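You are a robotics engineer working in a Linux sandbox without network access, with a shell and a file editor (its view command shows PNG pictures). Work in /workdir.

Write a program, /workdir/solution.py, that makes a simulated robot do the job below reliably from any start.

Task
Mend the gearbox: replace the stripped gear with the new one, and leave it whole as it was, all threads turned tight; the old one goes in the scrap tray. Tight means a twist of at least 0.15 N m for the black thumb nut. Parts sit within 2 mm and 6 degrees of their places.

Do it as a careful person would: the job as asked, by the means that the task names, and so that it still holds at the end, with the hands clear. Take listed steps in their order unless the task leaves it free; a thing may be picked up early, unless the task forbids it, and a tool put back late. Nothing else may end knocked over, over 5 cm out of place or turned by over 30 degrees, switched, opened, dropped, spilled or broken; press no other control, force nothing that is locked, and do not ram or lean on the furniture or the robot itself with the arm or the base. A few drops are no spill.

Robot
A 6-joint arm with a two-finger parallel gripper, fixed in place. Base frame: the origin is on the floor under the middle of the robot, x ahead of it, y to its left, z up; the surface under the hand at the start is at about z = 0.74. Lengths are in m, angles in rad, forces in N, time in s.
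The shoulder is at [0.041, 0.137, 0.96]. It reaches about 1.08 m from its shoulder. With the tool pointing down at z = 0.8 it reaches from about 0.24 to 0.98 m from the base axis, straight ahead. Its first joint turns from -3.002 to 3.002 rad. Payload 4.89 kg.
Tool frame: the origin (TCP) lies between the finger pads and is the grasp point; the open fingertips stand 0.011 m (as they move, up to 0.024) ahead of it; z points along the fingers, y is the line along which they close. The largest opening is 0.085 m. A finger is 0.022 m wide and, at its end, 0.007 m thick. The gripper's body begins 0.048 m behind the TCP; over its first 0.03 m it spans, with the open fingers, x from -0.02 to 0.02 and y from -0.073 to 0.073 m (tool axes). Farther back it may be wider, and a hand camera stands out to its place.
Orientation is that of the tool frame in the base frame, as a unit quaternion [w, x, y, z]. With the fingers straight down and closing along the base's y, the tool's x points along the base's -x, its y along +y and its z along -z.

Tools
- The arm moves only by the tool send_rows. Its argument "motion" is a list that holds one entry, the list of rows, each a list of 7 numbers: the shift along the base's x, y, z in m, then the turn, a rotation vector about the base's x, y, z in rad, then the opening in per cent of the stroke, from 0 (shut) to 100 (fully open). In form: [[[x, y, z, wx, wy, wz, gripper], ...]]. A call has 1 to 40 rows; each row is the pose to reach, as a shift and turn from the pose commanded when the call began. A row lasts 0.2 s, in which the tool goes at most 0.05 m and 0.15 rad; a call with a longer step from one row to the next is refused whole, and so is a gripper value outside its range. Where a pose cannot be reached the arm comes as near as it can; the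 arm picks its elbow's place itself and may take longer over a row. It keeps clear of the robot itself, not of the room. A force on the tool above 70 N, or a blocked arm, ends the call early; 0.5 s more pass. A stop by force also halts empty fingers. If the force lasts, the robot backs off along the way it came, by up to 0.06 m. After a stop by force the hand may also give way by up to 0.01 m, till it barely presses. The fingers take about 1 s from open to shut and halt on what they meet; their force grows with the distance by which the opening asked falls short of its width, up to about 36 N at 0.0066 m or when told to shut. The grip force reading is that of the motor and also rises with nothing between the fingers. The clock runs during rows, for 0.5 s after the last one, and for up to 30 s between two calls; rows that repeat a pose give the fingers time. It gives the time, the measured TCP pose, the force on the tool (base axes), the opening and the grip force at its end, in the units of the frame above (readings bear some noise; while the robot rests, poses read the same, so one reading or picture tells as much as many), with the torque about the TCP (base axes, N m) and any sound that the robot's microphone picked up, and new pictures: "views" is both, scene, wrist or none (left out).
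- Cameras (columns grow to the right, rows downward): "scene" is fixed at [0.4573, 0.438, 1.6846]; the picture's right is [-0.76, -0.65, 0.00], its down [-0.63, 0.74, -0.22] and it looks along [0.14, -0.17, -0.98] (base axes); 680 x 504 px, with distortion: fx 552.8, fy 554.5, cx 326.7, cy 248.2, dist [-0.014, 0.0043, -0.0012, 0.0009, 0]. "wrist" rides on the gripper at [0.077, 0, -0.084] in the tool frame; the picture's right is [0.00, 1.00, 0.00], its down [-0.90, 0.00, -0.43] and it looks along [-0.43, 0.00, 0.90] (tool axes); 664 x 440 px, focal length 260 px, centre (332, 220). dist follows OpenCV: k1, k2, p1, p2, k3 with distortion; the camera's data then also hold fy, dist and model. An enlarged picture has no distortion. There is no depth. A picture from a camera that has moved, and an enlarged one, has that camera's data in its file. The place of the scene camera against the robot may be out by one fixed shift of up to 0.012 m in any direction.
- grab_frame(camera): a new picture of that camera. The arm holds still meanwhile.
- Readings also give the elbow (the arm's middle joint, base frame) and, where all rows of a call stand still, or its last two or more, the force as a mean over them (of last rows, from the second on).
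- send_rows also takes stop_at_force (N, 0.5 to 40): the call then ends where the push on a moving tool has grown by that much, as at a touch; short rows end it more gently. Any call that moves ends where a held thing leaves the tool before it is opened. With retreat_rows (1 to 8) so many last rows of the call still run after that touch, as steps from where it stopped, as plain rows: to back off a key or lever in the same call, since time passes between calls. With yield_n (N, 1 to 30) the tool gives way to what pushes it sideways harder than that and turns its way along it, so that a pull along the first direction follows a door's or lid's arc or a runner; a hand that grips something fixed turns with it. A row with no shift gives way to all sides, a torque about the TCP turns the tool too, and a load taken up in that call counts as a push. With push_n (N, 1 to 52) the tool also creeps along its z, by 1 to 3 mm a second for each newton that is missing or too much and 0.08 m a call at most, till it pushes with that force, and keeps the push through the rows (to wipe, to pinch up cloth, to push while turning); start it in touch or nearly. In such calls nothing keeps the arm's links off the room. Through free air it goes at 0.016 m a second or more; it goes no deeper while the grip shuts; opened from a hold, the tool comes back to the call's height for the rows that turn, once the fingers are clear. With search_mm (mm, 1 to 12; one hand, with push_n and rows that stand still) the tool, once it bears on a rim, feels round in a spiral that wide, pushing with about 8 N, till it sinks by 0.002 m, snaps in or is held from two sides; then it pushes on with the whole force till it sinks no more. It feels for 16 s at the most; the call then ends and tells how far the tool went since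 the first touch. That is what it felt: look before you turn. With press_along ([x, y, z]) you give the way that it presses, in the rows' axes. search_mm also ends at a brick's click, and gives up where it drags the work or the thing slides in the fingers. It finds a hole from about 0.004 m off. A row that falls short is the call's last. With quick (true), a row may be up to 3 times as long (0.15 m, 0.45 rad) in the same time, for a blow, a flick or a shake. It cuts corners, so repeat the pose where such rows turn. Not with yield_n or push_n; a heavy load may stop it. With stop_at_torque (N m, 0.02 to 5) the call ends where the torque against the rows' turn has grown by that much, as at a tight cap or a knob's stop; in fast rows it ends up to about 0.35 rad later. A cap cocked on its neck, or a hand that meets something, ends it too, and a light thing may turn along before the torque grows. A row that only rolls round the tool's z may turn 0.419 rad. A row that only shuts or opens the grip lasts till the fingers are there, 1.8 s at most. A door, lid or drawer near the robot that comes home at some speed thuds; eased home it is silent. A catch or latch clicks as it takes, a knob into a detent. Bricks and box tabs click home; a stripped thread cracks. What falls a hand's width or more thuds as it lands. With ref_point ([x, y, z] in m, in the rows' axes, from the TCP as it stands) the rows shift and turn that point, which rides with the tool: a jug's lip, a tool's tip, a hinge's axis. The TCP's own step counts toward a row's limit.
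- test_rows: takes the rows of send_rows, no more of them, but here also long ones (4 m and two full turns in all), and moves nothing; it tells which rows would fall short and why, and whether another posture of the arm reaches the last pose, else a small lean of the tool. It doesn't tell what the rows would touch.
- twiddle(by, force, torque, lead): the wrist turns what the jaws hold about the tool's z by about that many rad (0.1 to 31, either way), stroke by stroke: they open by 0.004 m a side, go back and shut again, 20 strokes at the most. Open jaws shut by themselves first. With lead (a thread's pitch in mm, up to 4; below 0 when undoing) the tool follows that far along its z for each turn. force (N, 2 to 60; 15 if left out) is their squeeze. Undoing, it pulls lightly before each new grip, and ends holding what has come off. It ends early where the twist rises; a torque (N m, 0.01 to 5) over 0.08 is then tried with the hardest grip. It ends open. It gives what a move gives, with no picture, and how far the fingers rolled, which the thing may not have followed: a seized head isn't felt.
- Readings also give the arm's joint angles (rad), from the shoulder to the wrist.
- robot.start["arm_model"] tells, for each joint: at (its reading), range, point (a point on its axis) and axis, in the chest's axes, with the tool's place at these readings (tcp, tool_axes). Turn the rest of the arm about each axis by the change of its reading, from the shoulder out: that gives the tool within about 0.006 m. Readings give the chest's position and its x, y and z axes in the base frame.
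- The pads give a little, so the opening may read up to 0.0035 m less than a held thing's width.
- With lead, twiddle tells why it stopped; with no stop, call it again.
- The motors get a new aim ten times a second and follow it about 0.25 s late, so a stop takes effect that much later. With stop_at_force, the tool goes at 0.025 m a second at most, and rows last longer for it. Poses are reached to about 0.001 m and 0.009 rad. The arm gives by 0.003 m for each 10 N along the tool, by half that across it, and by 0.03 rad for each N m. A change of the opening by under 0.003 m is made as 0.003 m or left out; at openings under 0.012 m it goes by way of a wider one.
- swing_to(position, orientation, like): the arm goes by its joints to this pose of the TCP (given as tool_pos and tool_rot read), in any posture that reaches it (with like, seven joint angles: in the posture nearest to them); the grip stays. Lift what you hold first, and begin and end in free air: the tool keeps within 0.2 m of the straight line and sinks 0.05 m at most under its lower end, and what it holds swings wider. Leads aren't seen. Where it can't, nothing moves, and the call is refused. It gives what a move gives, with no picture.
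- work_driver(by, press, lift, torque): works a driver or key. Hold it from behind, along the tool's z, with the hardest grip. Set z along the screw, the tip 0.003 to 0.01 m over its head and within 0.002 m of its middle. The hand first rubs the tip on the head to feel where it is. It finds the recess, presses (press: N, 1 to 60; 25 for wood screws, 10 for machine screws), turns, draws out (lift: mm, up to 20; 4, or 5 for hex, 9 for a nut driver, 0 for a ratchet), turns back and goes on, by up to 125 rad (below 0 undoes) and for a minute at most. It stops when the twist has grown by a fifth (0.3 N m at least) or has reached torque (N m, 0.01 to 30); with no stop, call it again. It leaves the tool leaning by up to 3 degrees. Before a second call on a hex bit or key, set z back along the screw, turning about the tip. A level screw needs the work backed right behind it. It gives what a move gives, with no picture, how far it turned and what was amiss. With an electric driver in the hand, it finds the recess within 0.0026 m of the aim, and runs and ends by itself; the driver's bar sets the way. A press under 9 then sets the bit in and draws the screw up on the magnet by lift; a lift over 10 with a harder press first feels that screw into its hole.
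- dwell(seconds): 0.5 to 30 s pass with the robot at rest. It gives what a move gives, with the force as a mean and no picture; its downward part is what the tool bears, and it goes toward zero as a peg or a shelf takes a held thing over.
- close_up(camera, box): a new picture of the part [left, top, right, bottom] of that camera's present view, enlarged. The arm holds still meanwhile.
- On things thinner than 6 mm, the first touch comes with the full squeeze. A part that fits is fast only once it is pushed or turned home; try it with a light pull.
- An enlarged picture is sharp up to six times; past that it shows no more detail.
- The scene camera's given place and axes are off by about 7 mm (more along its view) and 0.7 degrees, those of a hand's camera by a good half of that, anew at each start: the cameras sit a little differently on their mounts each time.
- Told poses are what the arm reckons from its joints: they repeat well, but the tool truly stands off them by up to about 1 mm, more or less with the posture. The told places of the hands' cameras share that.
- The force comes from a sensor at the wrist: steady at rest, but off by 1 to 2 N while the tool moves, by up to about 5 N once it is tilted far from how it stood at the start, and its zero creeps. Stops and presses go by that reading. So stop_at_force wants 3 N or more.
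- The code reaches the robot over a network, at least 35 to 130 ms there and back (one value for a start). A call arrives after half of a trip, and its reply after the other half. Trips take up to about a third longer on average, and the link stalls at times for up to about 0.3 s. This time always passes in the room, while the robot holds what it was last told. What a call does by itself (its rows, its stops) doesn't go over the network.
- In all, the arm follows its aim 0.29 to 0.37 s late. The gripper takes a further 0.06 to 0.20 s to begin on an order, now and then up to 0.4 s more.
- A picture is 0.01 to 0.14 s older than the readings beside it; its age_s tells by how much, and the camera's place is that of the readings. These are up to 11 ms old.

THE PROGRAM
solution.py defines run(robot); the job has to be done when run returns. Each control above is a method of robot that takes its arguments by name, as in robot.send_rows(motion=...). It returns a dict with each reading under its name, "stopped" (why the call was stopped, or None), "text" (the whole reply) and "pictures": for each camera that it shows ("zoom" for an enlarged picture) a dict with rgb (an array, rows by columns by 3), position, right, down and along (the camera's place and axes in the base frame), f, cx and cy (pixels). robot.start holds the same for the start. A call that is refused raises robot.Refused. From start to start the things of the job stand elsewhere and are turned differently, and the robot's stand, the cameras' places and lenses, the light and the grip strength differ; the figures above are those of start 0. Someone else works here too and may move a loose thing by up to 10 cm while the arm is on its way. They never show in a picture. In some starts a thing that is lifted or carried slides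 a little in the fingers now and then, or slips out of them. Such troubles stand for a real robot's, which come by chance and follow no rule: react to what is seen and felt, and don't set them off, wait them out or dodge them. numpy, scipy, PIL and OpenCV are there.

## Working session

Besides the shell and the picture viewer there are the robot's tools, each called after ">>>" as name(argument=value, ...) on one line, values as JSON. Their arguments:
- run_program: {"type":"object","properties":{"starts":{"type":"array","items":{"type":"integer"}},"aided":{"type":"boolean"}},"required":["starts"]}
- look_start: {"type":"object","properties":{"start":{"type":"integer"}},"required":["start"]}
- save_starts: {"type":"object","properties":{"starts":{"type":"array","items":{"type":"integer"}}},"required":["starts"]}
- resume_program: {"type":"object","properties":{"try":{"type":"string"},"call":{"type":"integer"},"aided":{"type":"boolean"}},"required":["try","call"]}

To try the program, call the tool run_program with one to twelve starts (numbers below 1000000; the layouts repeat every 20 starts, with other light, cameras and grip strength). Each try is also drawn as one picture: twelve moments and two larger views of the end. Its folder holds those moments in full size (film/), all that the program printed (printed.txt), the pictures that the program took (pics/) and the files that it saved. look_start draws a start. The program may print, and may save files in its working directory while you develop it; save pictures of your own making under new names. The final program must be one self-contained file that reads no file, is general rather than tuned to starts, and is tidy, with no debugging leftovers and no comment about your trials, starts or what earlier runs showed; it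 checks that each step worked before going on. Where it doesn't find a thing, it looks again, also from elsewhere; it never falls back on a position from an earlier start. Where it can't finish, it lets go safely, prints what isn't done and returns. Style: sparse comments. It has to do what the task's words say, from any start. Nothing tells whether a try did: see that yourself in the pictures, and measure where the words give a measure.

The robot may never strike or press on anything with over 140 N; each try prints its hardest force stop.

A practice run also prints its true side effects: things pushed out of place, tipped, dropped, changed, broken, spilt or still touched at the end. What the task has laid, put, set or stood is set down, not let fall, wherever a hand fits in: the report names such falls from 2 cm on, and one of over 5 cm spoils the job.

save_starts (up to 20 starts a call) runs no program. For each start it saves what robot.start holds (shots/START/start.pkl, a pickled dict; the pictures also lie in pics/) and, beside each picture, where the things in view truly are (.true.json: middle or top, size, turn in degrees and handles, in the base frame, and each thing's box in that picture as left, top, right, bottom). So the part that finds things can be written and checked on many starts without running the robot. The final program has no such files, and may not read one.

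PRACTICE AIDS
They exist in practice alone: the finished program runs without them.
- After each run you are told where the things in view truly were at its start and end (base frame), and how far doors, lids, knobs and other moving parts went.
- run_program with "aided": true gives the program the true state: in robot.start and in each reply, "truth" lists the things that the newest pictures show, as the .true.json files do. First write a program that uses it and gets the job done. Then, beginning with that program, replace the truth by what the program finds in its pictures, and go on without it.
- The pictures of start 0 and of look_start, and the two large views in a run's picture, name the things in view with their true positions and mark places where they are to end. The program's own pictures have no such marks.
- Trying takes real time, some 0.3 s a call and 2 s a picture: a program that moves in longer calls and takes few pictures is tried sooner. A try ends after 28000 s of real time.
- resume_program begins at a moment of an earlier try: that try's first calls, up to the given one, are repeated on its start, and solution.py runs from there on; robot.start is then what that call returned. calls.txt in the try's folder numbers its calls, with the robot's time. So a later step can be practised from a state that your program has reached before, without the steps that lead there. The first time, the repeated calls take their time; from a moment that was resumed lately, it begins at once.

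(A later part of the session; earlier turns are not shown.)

>>> run_program(starts=[2,4,5,6,7,8,11,12,13,14,15,16], aided=true)

```text
start 2: the program ran to its end; ended at 709 s after 401 calls; force stops 0; side effects: none; picture: runs/014_start2/film.png
truly, at the start (base frame, m): new gear middle [0.58, 0.076, 0.757], turned 70.0 degrees; blue gear middle [0.617, 0.29, 0.806], turned -90.0 degrees; red drum gear middle [0.617, 0.254, 0.813], turned -90.0 degrees; top bar middle [0.617, 0.3, 0.824], turned -90.0 degrees; black thumb nut middle [0.617, 0.39, 0.834], turned -90.0 degrees; black thumb nut middle [0.617, 0.21, 0.834], turned -90.0 degrees; stripped gear middle [0.618, 0.327, 0.799], turned -90.0 degrees; scrap top [0.588, 0.477, 0.753], turned -88.0 degrees; teal club t-shirt middle [0.619, -0.231, 0.772], its own corners (two of the hem, then the upper outer ends) [[0.615, -0.152, 0.741], [0.623, -0.224, 0.741], [0.521, -0.28, 0.741], [0.696, -0.176, 0.741]], the middle of its top edge [0.597, -0.315, 0.745], 20% lying open
truly, at the end (base frame, m): new gear middle [0.617, 0.327, 0.799], turned 49.0 degrees; blue gear middle [0.617, 0.291, 0.806], turned -88.0 degrees; red drum gear middle [0.617, 0.254, 0.813], turned -91.0 degrees; top bar middle [0.617, 0.3, 0.824], turned -90.0 degrees; black thumb nut middle [0.616, 0.39, 0.834], turned -128.0 degrees; black thumb nut middle [0.617, 0.21, 0.834], turned -110.0 degrees; stripped gear middle [0.589, 0.476, 0.761], turned -120.0 degrees; scrap top [0.588, 0.477, 0.753], turned -88.0 degrees; motor pinion middle [0.617, 0.363, 0.794], turned to -0.0 degrees (shut 0.0, open 360.0); gearbox frame middle [0.617, 0.3, 0.793], turned -90.0 degrees; gearbox project board middle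 [0.632, 0.3, 0.75], turned -90.0 degrees; scrap tray middle [0.588, 0.477, 0.759], turned -88.0 degrees; gearbox leaflet middle [0.9, 0.3, 0.873], turned -90.0 degrees
truly, parts that move: motor pinion turns from 0 (shut) to 360 (open) degrees: -0 at the start, -0 to -0 on the way, -0 at the end
The nut at the drum end is tight at 0.32 N m after 6.0 turns.
The nut at the motor end is tight at 0.32 N m after 6.0 turns.
The gearbox is mended.

start 4: the program ran to its end; ended at 690 s after 385 calls; force stops 0; side effects: none; picture: runs/014_start4/film.png
truly, at the start (base frame, m): new gear middle [0.596, 0.175, 0.757], turned 103.0 degrees; blue gear middle [0.617, 0.39, 0.806], turned -90.0 degrees; red drum gear middle [0.617, 0.353, 0.813], turned -90.0 degrees; top bar middle [0.617, 0.4, 0.824], turned -90.0 degrees; black thumb nut middle [0.617, 0.49, 0.834], turned -90.0 degrees; black thumb nut middle [0.617, 0.31, 0.834], turned -90.0 degrees; stripped gear middle [0.618, 0.426, 0.799], turned -90.0 degrees; scrap top [0.642, 0.645, 0.753], turned -90.0 degrees
truly, at the end (base frame, m): new gear middle [0.618, 0.426, 0.799], turned 90.0 degrees; blue gear middle [0.618, 0.39, 0.806], turned -89.0 degrees; red drum gear middle [0.711, 0.486, 0.757], turned 178.0 degrees; top bar middle [0.526, 0.4, 0.76], turned -90.0 degrees; black thumb nut middle [0.507, 0.551, 0.756], turned -104.0 degrees; black thumb nut middle [0.507, 0.251, 0.756], turned -93.0 degrees; stripped gear middle [0.644, 0.647, 0.761], turned -91.0 degrees; scrap top [0.642, 0.645, 0.753], turned -90.0 degrees; motor pinion middle [0.618, 0.463, 0.794], turned to 0.0 degrees (shut 0.0, open 360.0); gearbox frame middle [0.618, 0.4, 0.793], turned -89.0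 degrees; gearbox project board middle [0.632, 0.4, 0.75], turned -90.0 degrees; gearbox leaflet middle [0.907, 0.416, 0.873], turned -90.0 degrees; scrap tray middle [0.642, 0.645, 0.759], turned -90.0 degrees
truly, parts that move: motor pinion turns from 0 (shut) to 360 (open) degrees: -0 at the start, -0 to -0 on the way, 0 at the end
The red gear slipped out of the fingers.
The red gear slipped out of the fingers.
Stopped: the red gear does not go home. Not done: fit the red gear; fit the top bar; screw on and tighten the nut at the drum end; screw on and tighten the nut at the motor end; check the work.

start 5: the program ran to its end; ended at 598 s after 331 calls; force stops 0; side effects: none; picture: runs/014_start5/film.png
truly, at the start (base frame, m): new gear middle [0.657, 0.083, 0.757], turned -90.0 degrees; blue gear middle [0.617, 0.34, 0.806], turned -90.0 degrees; red drum gear middle [0.617, 0.303, 0.813], turned -90.0 degrees; top bar middle [0.617, 0.35, 0.824], turned -90.0 degrees; black thumb nut middle [0.617, 0.44, 0.834], turned -90.0 degrees; black thumb nut middle [0.617, 0.26, 0.834], turned -90.0 degrees; stripped gear middle [0.618, 0.376, 0.799], turned -90.0 degrees; scrap top [0.598, 0.526, 0.753], turned -7.0 degrees; scrap tray middle [0.598, 0.526, 0.759], turned -7.0 degrees; motor pinion middle [0.617, 0.413, 0.794], turned to -0.0 degrees (shut 0.0, open 360.0)
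truly, at the end (base frame, m): new gear middle [0.618, 0.376, 0.799], turned -91.0 degrees; blue gear middle [0.617, 0.339, 0.806], turned -90.0 degrees; red drum gear middle [0.616, 0.302, 0.813], turned -90.0 degrees; top bar middle [0.617, 0.349, 0.824], turned -91.0 degrees; black thumb nut middle [0.507, 0.499, 0.756], turned -101.0 degrees; black thumb nut middle [0.616, 0.259, 0.834], turned -120.0 degrees; stripped gear middle [0.598, 0.529, 0.761], turned -29.0 degrees; scrap top [0.598, 0.526, 0.753], turned -7.0 degrees; motor pinion middle [0.618, 0.412, 0.794], turned to -0.0 degrees (shut 0.0, open 360.0); gearbox frame middle [0.617, 0.349, 0.793], turned -91.0 degrees; gearbox project board middle [0.632, 0.35, 0.75], turned -90.0 degrees; scrap tray middle [0.598, 0.526, 0.759], turned -7.0 degrees; gearbox leaflet middle [0.9, 0.35, 0.873], turned -90.0 degrees
truly, parts that move: motor pinion turns from 0 (shut) to 360 (open) degrees: -0 at the start, -0 to -0 on the way, -0 at the end
The nut at the drum end is tight at 0.37 N m after 6.0 turns.
Stopped: the nut at the drum end is not down on the bar. Not done: screw on and tighten the nut at the drum end; screw on and tighten the nut at the motor end; check the work.

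start 6: the program ran to its end; ended at 740 s after 396 calls; force stops 0; side effects: none; picture: runs/014_start6/film.png
truly, at the start (base frame, m): new gear middle [0.667, 0.165, 0.757], turned -139.0 degrees; blue gear middle [0.617, 0.44, 0.806], turned -90.0 degrees; red drum gear middle [0.617, 0.403, 0.813], turned -90.0 degrees; top bar middle [0.617, 0.45, 0.824], turned -90.0 degrees; black thumb nut middle [0.617, 0.54, 0.834], turned -90.0 degrees; black thumb nut middle [0.617, 0.36, 0.834], turned -90.0 degrees; stripped gear middle [0.618, 0.476, 0.799], turned -90.0 degrees; scrap top [0.642, 0.695, 0.753], turned -90.0 degrees; gearbox frame middle [0.617, 0.45, 0.793], turned -90.0 degrees; motor pinion middle [0.617, 0.513, 0.794], turned to -0.0 degrees (shut 0.0, open 360.0); gearbox project board middle [0.632, 0.45, 0.75], turned -90.0 degrees
truly, at the end (base frame, m): new gear middle [0.618, 0.477, 0.799], turned -132.0 degrees; blue gear middle [0.617, 0.44, 0.806], turned -88.0 degrees; red drum gear middle [0.617, 0.404, 0.813], turned -77.0 degrees; top bar middle [0.617, 0.45, 0.824], turned -90.0 degrees; black thumb nut middle [0.617, 0.54, 0.834], turned -143.0 degrees; black thumb nut middle [0.617, 0.36, 0.834], turned -124.0 degrees; stripped gear middle [0.643, 0.695, 0.761], turned -92.0 degrees; scrap top [0.642, 0.695, 0.753], turned -90.0 degrees; motor pinion middle [0.617, 0.513, 0.794], turned to -0.0 degrees (shut 0.0, open 360.0); gearbox frame middle [0.617, 0.45, 0.793], turned -90.0 degrees; gearbox project board middle [0.632, 0.45, 0.75], turned -90.0 degrees; gearbox leaflet middle [0.9, 0.45, 0.873], turned -90.0 degrees; scrap tray middle [0.642, 0.695, 0.759], turned -90.0 degrees
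truly, parts that move: motor pinion turns from 0 (shut) to 360 (open) degrees: -0 at the start, -0 to -0 on the way, -0 at the end
The nut at the drum end is tight at 0.29 N m after 6.0 turns.
The nut at the motor end is tight at 0.32 N m after 6.0 turns.
The gearbox is mended.

start 7: the program ran to its end; ended at 687 s after 403 calls; force stops 0; side effects: none; picture: runs/014_start7/film.png
truly, at the start (base frame, m): new gear middle [0.569, 0.148, 0.757], turned 31.0 degrees; blue gear middle [0.617, 0.34, 0.806], turned -90.0 degrees; red drum gear middle [0.617, 0.304, 0.813], turned -90.0 degrees; top bar middle [0.617, 0.35, 0.824], turned -90.0 degrees; black thumb nut middle [0.617, 0.44, 0.834], turned -90.0 degrees; black thumb nut middle [0.617, 0.26, 0.834], turned -90.0 degrees; stripped gear middle [0.618, 0.377, 0.799], turned -90.0 degrees; scrap top [0.642, 0.595, 0.753], turned -90.0 degrees; motor pinion middle [0.617, 0.413, 0.794], turned to -0.0 degrees (shut 0.0, open 360.0); gearbox frame middle [0.617, 0.35, 0.793], turned -90.0 degrees; gearbox project board middle [0.632, 0.35, 0.75], turned -90.0 degrees; scrap tray middle [0.642, 0.595, 0.759], turned -90.0 degrees; gearbox leaflet middle [0.9, 0.35, 0.873], turned -90.0 degrees
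truly, at the end (base frame, m): new gear middle [0.617, 0.377, 0.799], turned 21.0 degrees; blue gear middle [0.617, 0.34, 0.806], turned -91.0 degrees; red drum gear middle [0.617, 0.304, 0.813], turned -89.0 degrees; top bar middle [0.617, 0.35, 0.824], turned -90.0 degrees; black thumb nut middle [0.617, 0.44, 0.834], turned -131.0 degrees; black thumb nut middle [0.617, 0.26, 0.834], turned -119.0 degrees; stripped gear middle [0.644, 0.596, 0.761], turned -92.0 degrees; scrap top [0.642, 0.595, 0.753], turned -90.0 degrees; motor pinion middle [0.617, 0.413, 0.794], turned to -0.0 degrees (shut 0.0, open 360.0); gearbox frame middle [0.617, 0.35, 0.793], turned -90.0 degrees; gearbox project board middle [0.632, 0.35, 0.75], turned -90.0 degrees; gearbox leaflet middle [0.9, 0.35, 0.873], turned -90.0 degrees; scrap tray middle [0.642, 0.595, 0.759], turned -90.0 degrees
truly, parts that move: motor pinion turns from 0 (shut) to 360 (open) degrees: -0 at the start, -0 to -0 on the way, -0 at the end
The nut at the drum end is tight at 0.32 N m after 6.0 turns.
The nut at the motor end is tight at 0.29 N m after 6.0 turns.
The gearbox is mended.

start 8: the program ran to its end; ended at 731 s after 403 calls; force stops 0; side effects: none; picture: runs/014_start8/film.png
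truly, at the start (base frame, m): new gear middle [0.713, 0.282, 0.757], turned 95.0 degrees; blue gear middle [0.717, 0.44, 0.806], turned -90.0 degrees; red drum gear middle [0.717, 0.403, 0.813], turned -90.0 degrees; top bar middle [0.717, 0.45, 0.824], turned -90.0 degrees; black thumb nut middle [0.717, 0.54, 0.834], turned -90.0 degrees; black thumb nut middle [0.717, 0.36, 0.834], turned -90.0 degrees; stripped gear middle [0.718, 0.476, 0.799], turned -90.0 degrees; scrap top [0.742, 0.695, 0.753], turned -90.0 degrees; teal club t-shirt middle [0.719, -0.081, 0.772], its own corners (two of the hem, then the upper outer ends) [[0.715, -0.002, 0.741], [0.723, -0.074, 0.741], [0.621, -0.13, 0.741], [0.796, -0.026, 0.741]], the middle of its top edge [0.697, -0.165, 0.745], 20% lying open
truly, at the end (base frame, m): new gear middle [0.718, 0.477, 0.799], turned 90.0 degrees; blue gear middle [0.717, 0.44, 0.806], turned -90.0 degrees; red drum gear middle [0.717, 0.404, 0.813], turned -76.0 degrees; top bar middle [0.717, 0.45, 0.824], turned -90.0 degrees; black thumb nut middle [0.717, 0.54, 0.834], turned -138.0 degrees; black thumb nut middle [0.717, 0.36, 0.834], turned -118.0 degrees; stripped gear middle [0.742, 0.694, 0.761], turned -91.0 degrees; scrap top [0.742, 0.695, 0.753], turned -90.0 degrees; gearbox frame middle [0.717, 0.45, 0.793], turned -90.0 degrees; gearbox project board middle [0.732, 0.45, 0.75], turned -90.0 degrees; gearbox leaflet middle [1.0, 0.45, 0.873], turned -90.0 degrees; scrap tray middle [0.742, 0.695, 0.759], turned -90.0 degrees
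truly, parts that move: motor pinion turns from 0 (shut) to 360 (open) degrees: -0 at the start, -0 to -0 on the way, 0 at the end
The nut at the drum end is tight at 0.30 N m after 6.0 turns.
The nut at the motor end is tight at 0.33 N m after 6.0 turns.
The gearbox is mended.

start 11: the program ran to its end; ended at 742 s after 415 calls; force stops 0; side effects: none; picture: runs/014_start11/film.png
truly, at the start (base frame, m): new gear middle [0.718, 0.069, 0.757], turned 124.0 degrees; blue gear middle [0.717, 0.29, 0.806], turned -90.0 degrees; red drum gear middle [0.717, 0.254, 0.813], turned -90.0 degrees; top bar middle [0.717, 0.3, 0.824], turned -90.0 degrees; black thumb nut middle [0.717, 0.39, 0.834], turned -90.0 degrees; black thumb nut middle [0.717, 0.21, 0.834], turned -90.0 degrees; stripped gear middle [0.718, 0.327, 0.799], turned -90.0 degrees; scrap top [0.708, 0.489, 0.753], turned -130.0 degrees; gearbox frame middle [0.717, 0.3, 0.793], turned -90.0 degrees; gearbox project board middle [0.732, 0.3, 0.75], turned -90.0 degrees; motor pinion middle [0.717, 0.363, 0.794], turned to -0.0 degrees (shut 0.0, open 360.0); teal club t-shirt middle [0.719, -0.231, 0.772], its own corners (two of the hem, then the upper outer ends) [[0.715, -0.152, 0.741], [0.723, -0.224, 0.741], [0.621, -0.28, 0.741], [0.796, -0.176, 0.741]], the middle of its top edge [0.697, -0.314, 0.745], 20% lying open
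truly, at the end (base frame, m): new gear middle [0.716, 0.327, 0.799], turned 132.0 degrees; blue gear middle [0.716, 0.29, 0.806], turned -92.0 degrees; red drum gear middle [0.717, 0.254, 0.813], turned -89.0 degrees; top bar middle [0.717, 0.301, 0.824], turned -90.0 degrees; black thumb nut middle [0.717, 0.391, 0.834], turned -141.0 degrees; black thumb nut middle [0.717, 0.211, 0.834], turned -109.0 degrees; stripped gear middle [0.709, 0.489, 0.761], turned -125.0 degrees; scrap top [0.708, 0.489, 0.753], turned -130.0 degrees; motor pinion middle [0.717, 0.364, 0.794], turned to -0.0 degrees (shut 0.0, open 360.0); gearbox frame middle [0.717, 0.301, 0.793], turned -90.0 degrees; gearbox project board middle [0.732, 0.3, 0.75], turned -90.0 degrees; scrap tray middle [0.708, 0.489, 0.759], turned -130.0 degrees; gearbox leaflet middle [1.0, 0.3, 0.873], turned -90.0 degrees
truly, parts that move: motor pinion turns from 0 (shut) to 360 (open) degrees: -0 at the start, -0 to -0 on the way, -0 at the end
The nut at the drum end is tight at 0.24 N m after 6.0 turns.
The nut at the motor end is tight at 0.31 N m after 6.1 turns.
The gearbox is mended.

start 12: the program ran to its end; ended at 619 s after 330 calls; force stops 0; side effects: none; picture: runs/014_start12/film.png
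truly, at the start (base frame, m): new gear middle [0.587, 0.08, 0.757], turned 91.0 degrees; blue gear middle [0.617, 0.29, 0.806], turned -90.0 degrees; red drum gear middle [0.617, 0.253, 0.813], turned -90.0 degrees; top bar middle [0.617, 0.3, 0.824], turned -90.0 degrees; black thumb nut middle [0.617, 0.39, 0.834], turned -90.0 degrees; black thumb nut middle [0.617, 0.21, 0.834], turned -90.0 degrees; stripped gear middle [0.618, 0.326, 0.799], turned -90.0 degrees; scrap top [0.642, 0.545, 0.753], turned -90.0 degrees; motor pinion middle [0.617, 0.363, 0.794], turned to -0.0 degrees (shut 0.0, open 360.0); gearbox frame middle [0.617, 0.3, 0.793], turned -90.0 degrees; gearbox project board middle [0.632, 0.3, 0.75], turned -90.0 degrees; gearbox leaflet middle [0.907, 0.298, 0.873], turned -91.0 degrees; scrap tray middle [0.642, 0.545, 0.759], turned -90.0 degrees
truly, at the end (base frame, m): new gear middle [0.617, 0.327, 0.799], turned 90.0 degrees; blue gear middle [0.617, 0.29, 0.806], turned -90.0 degrees; red drum gear middle [0.617, 0.254, 0.813], turned -90.0 degrees; top bar middle [0.617, 0.3, 0.824], turned -90.0 degrees; black thumb nut middle [0.507, 0.449, 0.756], turned -96.0 degrees; black thumb nut middle [0.617, 0.21, 0.834], turned -108.0 degrees; stripped gear middle [0.644, 0.545, 0.761], turned -92.0 degrees; scrap top [0.642, 0.545, 0.753], turned -90.0 degrees; motor pinion middle [0.617, 0.363, 0.794], turned to -0.0 degrees (shut 0.0, open 360.0); gearbox frame middle [0.617, 0.3, 0.793], turned -90.0 degrees; gearbox project board middle [0.632, 0.3, 0.75], turned -90.0 degrees; gearbox leaflet middle [0.907, 0.298, 0.873], turned -91.0 degrees; scrap tray middle [0.642, 0.545, 0.759], turned -90.0 degrees
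truly, parts that move: motor pinion turns from 0 (shut) to 360 (open) degrees: -0 at the start, -0 to -0 on the way, -0 at the end
The nut at the drum end is tight at 0.33 N m after 6.0 turns.
Stopped: the nut at the drum end is not down on the bar. Not done: screw on and tighten the nut at the drum end; screw on and tighten the nut at the motor end; check the work.

start 13: the program ran to its end; ended at 764 s after 413 calls; force stops 0; side effects: none; picture: runs/014_start13/film.png
truly, at the start (base frame, m): new gear middle [0.641, 0.148, 0.757], turned -97.0 degrees; blue gear middle [0.617, 0.39, 0.806], turned -90.0 degrees; red drum gear middle [0.617, 0.353, 0.813], turned -90.0 degrees; top bar middle [0.617, 0.4, 0.824], turned -90.0 degrees; black thumb nut middle [0.617, 0.49, 0.834], turned -90.0 degrees; black thumb nut middle [0.617, 0.31, 0.834], turned -90.0 degrees; stripped gear middle [0.618, 0.426, 0.799], turned -90.0 degrees; scrap top [0.642, 0.645, 0.753], turned -90.0 degrees; gearbox frame middle [0.617, 0.4, 0.793], turned -90.0 degrees; gearbox project board middle [0.632, 0.4, 0.75], turned -90.0 degrees; motor pinion middle [0.617, 0.463, 0.794], turned to -0.0 degrees (shut 0.0, open 360.0); teal club t-shirt middle [0.619, -0.131, 0.772], its own corners (two of the hem, then the upper outer ends) [[0.615, -0.052, 0.741], [0.623, -0.124, 0.741], [0.521, -0.18, 0.741], [0.696, -0.076, 0.741]], the middle of its top edge [0.597, -0.215, 0.745], 20% lying open; green lead middle [0.889, 0.095, 0.743]; gearbox leaflet middle [0.904, 0.4, 0.873], turned -91.0 degrees
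truly, at the end (base frame, m): new gear middle [0.618, 0.427, 0.799], turned -90.0 degrees; blue gear middle [0.618, 0.39, 0.806], turned -21.0 degrees; red drum gear middle [0.618, 0.354, 0.813], turned -89.0 degrees; top bar middle [0.617, 0.4, 0.824], turned -90.0 degrees; black thumb nut middle [0.617, 0.49, 0.834], turned -150.0 degrees; black thumb nut middle [0.617, 0.31, 0.834], turned -121.0 degrees; stripped gear middle [0.644, 0.646, 0.761], turned -92.0 degrees; scrap top [0.642, 0.645, 0.753], turned -90.0 degrees; motor pinion middle [0.617, 0.463, 0.794], turned to -0.0 degrees (shut 0.0, open 360.0); gearbox frame middle [0.617, 0.4, 0.793], turned -90.0 degrees; gearbox project board middle [0.632, 0.4, 0.75], turned -90.0 degrees; gearbox leaflet middle [0.904, 0.4, 0.873], turned -91.0 degrees; scrap tray middle [0.642, 0.645, 0.759], turned -90.0 degrees
truly, parts that move: motor pinion turns from 0 (shut) to 360 (open) degrees: -0 at the start, -0 to -0 on the way, -0 at the end
The nut at the drum end is tight at 0.31 N m after 6.0 turns.
The nut at the motor end is tight at 0.32 N m after 6.1 turns.
The gearbox is mended.

start 14: the program ran to its end; ended at 621 s after 336 calls; force stops 0; side effects: none; picture: runs/014_start14/film.png
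truly, at the start (base frame, m): new gear middle [0.595, 0.166, 0.757], turned 12.0 degrees; blue gear middle [0.617, 0.34, 0.806], turned -90.0 degrees; red drum gear middle [0.617, 0.303, 0.813], turned -90.0 degrees; top bar middle [0.617, 0.35, 0.824], turned -90.0 degrees; black thumb nut middle [0.617, 0.44, 0.834], turned -90.0 degrees; black thumb nut middle [0.617, 0.26, 0.834], turned -90.0 degrees; stripped gear middle [0.618, 0.376, 0.799], turned -90.0 degrees; scrap top [0.642, 0.595, 0.753], turned -90.0 degrees; gearbox frame middle [0.617, 0.35, 0.793], turned -90.0 degrees; motor pinion middle [0.617, 0.413, 0.794], turned to -0.0 degrees (shut 0.0, open 360.0); gearbox project board middle [0.632, 0.35, 0.75], turned -90.0 degrees
truly, at the end (base frame, m): new gear middle [0.618, 0.377, 0.799], turned 21.0 degrees; blue gear middle [0.617, 0.34, 0.806], turned -91.0 degrees; red drum gear middle [0.617, 0.304, 0.813], turned -89.0 degrees; top bar middle [0.618, 0.35, 0.824], turned -90.0 degrees; black thumb nut middle [0.508, 0.499, 0.756], turned -101.0 degrees; black thumb nut middle [0.617, 0.26, 0.834], turned -116.0 degrees; stripped gear middle [0.643, 0.596, 0.761], turned -92.0 degrees; scrap top [0.642, 0.595, 0.753], turned -90.0 degrees; motor pinion middle [0.617, 0.413, 0.794], turned to -0.0 degrees (shut 0.0, open 360.0); gearbox frame middle [0.617, 0.35, 0.793], turned -90.0 degrees; gearbox project board middle [0.632, 0.35, 0.75], turned -90.0 degrees; gearbox leaflet middle [0.9, 0.35, 0.873], turned -90.0 degrees; scrap tray middle [0.642, 0.595, 0.759], turned -90.0 degrees
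truly, parts that move: motor pinion turns from 0 (shut) to 360 (open) degrees: -0 at the start, -0 to -0 on the way, -0 at the end
The red gear slipped out of the fingers.
The nut at the drum end is tight at 0.31 N m after 6.0 turns.
Stopped: the nut at the drum end is not down on the bar. Not done: screw on and tighten the nut at the drum end; screw on and tighten the nut at the motor end; check the work.

start 15: the program ran to its end; ended at 768 s after 410 calls; force stops 0; side effects: none; picture: runs/014_start15/film.png
truly, at the start (base frame, m): new gear middle [0.657, 0.219, 0.757], turned -64.0 degrees; blue gear middle [0.617, 0.49, 0.806], turned -90.0 degrees; red drum gear middle [0.617, 0.454, 0.813], turned -90.0 degrees; top bar middle [0.617, 0.5, 0.824], turned -90.0 degrees; black thumb nut middle [0.617, 0.59, 0.834], turned -90.0 degrees; black thumb nut middle [0.617, 0.41, 0.834], turned -90.0 degrees; stripped gear middle [0.618, 0.527, 0.799], turned -90.0 degrees; scrap top [0.578, 0.681, 0.753], turned -11.0 degrees
truly, at the end (base frame, m): new gear middle [0.617, 0.527, 0.799], turned -49.0 degrees; blue gear middle [0.616, 0.491, 0.806], turned -92.0 degrees; red drum gear middle [0.617, 0.454, 0.813], turned -89.0 degrees; top bar middle [0.617, 0.501, 0.824], turned -90.0 degrees; black thumb nut middle [0.617, 0.591, 0.834], turned -156.0 degrees; black thumb nut middle [0.617, 0.411, 0.834], turned -128.0 degrees; stripped gear middle [0.58, 0.682, 0.761], turned -115.0 degrees; scrap top [0.578, 0.681, 0.753], turned -11.0 degrees; gearbox frame middle [0.617, 0.501, 0.793], turned -90.0 degrees; gearbox project board middle [0.632, 0.5, 0.75], turned -90.0 degrees; scrap tray middle [0.578, 0.681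, 0.759], turned -11.0 degrees; gearbox leaflet middle [0.907, 0.484, 0.873], turned -92.0 degrees
truly, parts that move: motor pinion turns from 0 (shut) to 360 (open) degrees: -0 at the start, -0 to -0 on the way, -0 at the end
The nut at the drum end is tight at 0.30 N m after 6.0 turns.
The nut at the motor end is tight at 0.36 N m after 6.0 turns.
The gearbox is mended.

start 16: the program ran to its end; ended at 784 s after 416 calls; force stops 0; side effects: none; picture: runs/014_start16/film.png
truly, at the start (base frame, m): new gear middle [0.681, 0.073, 0.757], turned 106.0 degrees; blue gear middle [0.667, 0.34, 0.806], turned -90.0 degrees; red drum gear middle [0.667, 0.304, 0.813], turned -90.0 degrees; top bar middle [0.667, 0.35, 0.824], turned -90.0 degrees; black thumb nut middle [0.667, 0.44, 0.834], turned -90.0 degrees; black thumb nut middle [0.667, 0.26, 0.834], turned -90.0 degrees; stripped gear middle [0.668, 0.377, 0.799], turned -90.0 degrees; scrap top [0.692, 0.595, 0.753], turned -90.0 degrees; gearbox frame middle [0.667, 0.35, 0.793], turned -90.0 degrees; teal club t-shirt middle [0.669, -0.181, 0.772], its own corners (two of the hem, then the upper outer ends) [[0.665, -0.102, 0.741], [0.673, -0.174, 0.741], [0.571, -0.23, 0.741], [0.746, -0.126, 0.741]], the middle of its top edge [0.647, -0.265, 0.745], 20% lying open; gearbox project board middle [0.682, 0.35, 0.75], turned -90.0 degrees; motor pinion middle [0.667, 0.413, 0.794], turned to -0.0 degrees (shut 0.0, open 360.0); green lead middle [0.939, 0.045, 0.743]
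truly, at the end (base frame, m): new gear middle [0.667, 0.377, 0.799], turned 89.0 degrees; blue gear middle [0.667, 0.341, 0.806], turned -90.0 degrees; red drum gear middle [0.667, 0.304, 0.813], turned -104.0 degrees; top bar middle [0.667, 0.35, 0.824], turned -90.0 degrees; black thumb nut middle [0.667, 0.44, 0.834], turned -128.0 degrees; black thumb nut middle [0.666, 0.26, 0.834], turned -10.0 degrees; stripped gear middle [0.693, 0.598, 0.761], turned -92.0 degrees; scrap top [0.692, 0.595, 0.753], turned -90.0 degrees; motor pinion middle [0.667, 0.413, 0.794], turned to -0.0 degrees (shut 0.0, open 360.0); gearbox frame middle [0.667, 0.35, 0.793], turned -90.0 degrees; gearbox project board middle [0.682, 0.35, 0.75], turned -90.0 degrees; gearbox leaflet middle [0.95, 0.35, 0.873], turned -90.0 degrees; scrap tray middle [0.692, 0.595, 0.759], turned -90.0 degrees
truly, parts that move: motor pinion turns from 0 (shut) to 360 (open) degrees: -0 at the start, -0 to -0 on the way, -0 at the end
The nut at the drum end slipped out of the fingers.
The nut at the drum end is tight at 0.32 N m after 6.0 turns.
The nut at the motor end is tight at 0.30 N m after 6.0 turns.
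The gearbox is mended.
```

```bash
cd /workdir; for s in 5 12 14; do echo == $s; grep -v -E "  rows|close_up|>>" runs/014_start$s/log.txt | tail -5 | cut -c1-220; done; echo; grep -h "SEATED ('nut" runs/014*/log.txt | cut -c1-120; grep -h -B1 "SEATED ('nut" runs/014*/log.txt | grep RECOG | awk '{print $9,$10}' | tr '\n' ';'
```

```text
== 5
[322 588s] TIGHTEN 0.37
[326 594s] SURVEY [617.56, 349.13, np.float64(-1581.3)]
[328 595s] RECOG nut at the drum end lying 0.56 moved [-0.4, -0.4, 0.0, 0.0, 0.0, 0.0] tilt 0 yaw -90.6 TRUTH [0.616, 0.259, 0.834] yaw -120.0 tilt 0 err [0.2, 0.5, -0.1]
[328 595s] RECOG nut at the drum end leaning 0.84 moved [1.2, -0.4, 2.4, 1.0, -5.4, -0.1] tilt 5 yaw -90.6 TRUTH [0.616, 0.259, 0.834] yaw -120.0 tilt 0 err [0.2, -1.0, 2.3]
[328 595s] SEATED ('nut at the drum end', False, [1.2, -0.4, 2.4, 1.0, -5.4, -0.1])
== 12
[321 610s] TIGHTEN 0.32999999999999996
[325 614s] SURVEY [616.56, 300.03, np.float64(-1571.7)]
[327 616s] RECOG nut at the drum end lying 0.64 moved [-0.2, 0.2, 0.0, 0.0, 0.0, 0.0] tilt 0 yaw -90.1 TRUTH [0.617, 0.21, 0.834] yaw -108.0 tilt 0 err [-0.4, 0.3, -0.2]
[327 616s] RECOG nut at the drum end leaning 0.91 moved [1.2, 0.1, 2.3, -2.0, -4.9, -0.3] tilt 5 yaw -90.1 TRUTH [0.617, 0.21, 0.834] yaw -108.0 tilt 0 err [-0.4, -1.2, 2.1]
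[327 616s] SEATED ('nut at the drum end', False, [1.2, 0.1, 2.3, -2.0, -4.9, -0.3])
== 14
[327 612s] TIGHTEN 0.31
[331 616s] SURVEY [617.66, 350.6, np.float64(-1571.0)]
[333 618s] RECOG nut at the drum end lying 0.66 moved [-0.1, 0.3, 0.0, 0.0, 0.0, 0.0] tilt 0 yaw -90.0 TRUTH [0.617, 0.26, 0.834] yaw -116.0 tilt 0 err [0.9, 0.7, 0.3]
[333 618s] RECOG nut at the drum end leaning 0.89 moved [1.6, 0.3, 2.6, 0.6, -10.1, 0.2] tilt 10 yaw -90.0 TRUTH [0.617, 0.26, 0.834] yaw -116.0 tilt 0 err [0.9, -0.9, 2.9]
[333 618s] SEATED ('nut at the drum end', False, [1.6, 0.3, 2.6, 0.6, -10.1, 0.2])

[330 593s] SEATED ('nut at the drum end', True, [-0.2, -0.3, 0.0, 0.0, 0.0, 0.0])
[398 725s] SEATED ('nut at the motor end', True, [-0.1, 0.3, 0.0, 0.0, 0.0, 0.0])
[408 736s] SEATED ('nut at the drum end', True, [0.2, -0.4, 0.0, 0.0, 0.0, 0.0])
[412 739s] SEATED ('nut at the motor end', True, [0.2, 0.3, 0.0, 0.0, 0.0, 0.0])
[327 616s] SEATED ('nut at the drum end', False, [1.2, 0.1, 2.3, -2.0, -4.9, -0.3])
[334 620s] SEATED ('nut at the drum end', True, [-0.2, -0.3, 0.0, 0.0, 0.0, 0.0])
[396 746s] SEATED ('nut at the motor end', True, [-0.1, -0.5, 0.0, 0.0, 0.0, 0.0])
[406 757s] SEATED ('nut at the drum end', True, [-0.1, -0.0, 0.0, 0.0, 0.0, 0.0])
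[410 761s] SEATED ('nut at the motor end', True, [0.0, -0.1, 0.0, 0.0, 0.0, 0.0])
[333 618s] SEATED ('nut at the drum end', False, [1.6, 0.3, 2.6, 0.6, -10.1, 0.2])
[328 620s] SEATED ('nut at the drum end', True, [0.3, 0.2, 0.0, 0.0, 0.0, 0.0])
[393 750s] SEATED ('nut at the motor end', True, [0.2, 0.0, 0.0, 0.0, 0.0, 0.0])
[403 761s] SEATED ('nut at the drum end', True, [-0.0, 0.0, 0.0, 0.0, 0.0, 0.0])
[407 765s] SEATED ('nut at the motor end', True, [0.0, -0.2, 0.0, 0.0, 0.0, 0.0])
[334 637s] SEATED ('nut at the drum end', True, [-0.4, 0.1, 0.0, 0.0, 0.0, 0.0])
[399 765s] SEATED ('nut at the motor end', True, [-0.2, -0.0, 0.0, 0.0, 0.0, 0.0])
[409 776s] SEATED ('nut at the drum end', True, [-0.3, -0.0, 0.0, 0.0, 0.0, 0.0])
[413 780s] SEATED ('nut at the motor end', True, [-0.0, 0.1, 0.0, 0.0, 0.0, 0.0])
[317 573s] SEATED ('nut at the drum end', True, [-0.2, 0.0, 0.0, 0.0, 0.0, 0.0])
[384 693s] SEATED ('nut at the motor end', True, [0.0, 0.2, 0.0, 0.0, 0.0, 0.0])
[394 703s] SEATED ('nut at the drum end', True, [-0.0, -0.1, 0.0, 0.0, 0.0, 0.0])
[398 706s] SEATED ('nut at the motor end', True, [-0.2, 0.1, 0.0, 0.0, 0.0, 0.0])
[328 595s] SEATED ('nut at the drum end', False, [1.2, -0.4, 2.4, 1.0, -5.4, -0.1])
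[317 599s] SEATED ('nut at the drum end', True, [-0.1, -0.0, 0.0, 0.0, 0.0, 0.0])
[379 723s] SEATED ('nut at the motor end', True, [-0.1, -0.5, 0.0, 0.0, 0.0, 0.0])
[389 733s] SEATED ('nut at the drum end', True, [-0.2, 0.3, 0.0, 0.0, 0.0, 0.0])
[393 736s] SEATED ('nut at the motor end', True, [0.2, -0.2, 0.0, 0.0, 0.0, 0.0])
[321 552s] SEATED ('nut at the drum end', True, [-0.3, -0.3, 0.0, 0.0, 0.0, 0.0])
[386 672s] SEATED ('nut at the motor end', True, [-0.2, 0.1, 0.0, 0.0, 0.0, 0.0])
[396 681s] SEATED ('nut at the drum end', True, [0.1, -0.2, 0.0, 0.0, 0.0, 0.0])
[400 684s] SEATED ('nut at the motor end', True, [-0.1, -0.3, 0.0, 0.0, 0.0, 0.0])
[315 580s] SEATED ('nut at the drum end', True, [0.2, 0.2, 0.0, 0.0, 0.0, 0.0])
[385 713s] SEATED ('nut at the motor end', True, [-0.0, -0.3, 0.0, 0.0, 0.0, 0.0])
[396 724s] SEATED ('nut at the drum end', True, [0.2, 0.1, 0.0, 0.0, 0.0, 0.0])
[400 728s] SEATED ('nut at the motor end', True, [0.1, -0.5, 0.0, 0.0, 0.0, 0.0])
lying 0.7;lying 0.77;lying 0.77;lying 0.78;leaning 0.91;lying 0.77;lying 0.72;lying 0.73;lying 0.72;leaning 0.89;lying 0.7;lying 0.7;lying 0.7;lying 0.7;lying 0.7;lying 0.7;lying 0.72;lying 0.73;lying 0.72;lying 0.72;lying 0.77;lying 0.73;leaning 0.84;lying 0.72;lying 0.75;lying 0.72;lying 0.75;lying 0.72;lying 0.75;lying 0.73;lying 0.75;lying 0.78;lying 0.77;lying 0.72;lying 0.8;
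```

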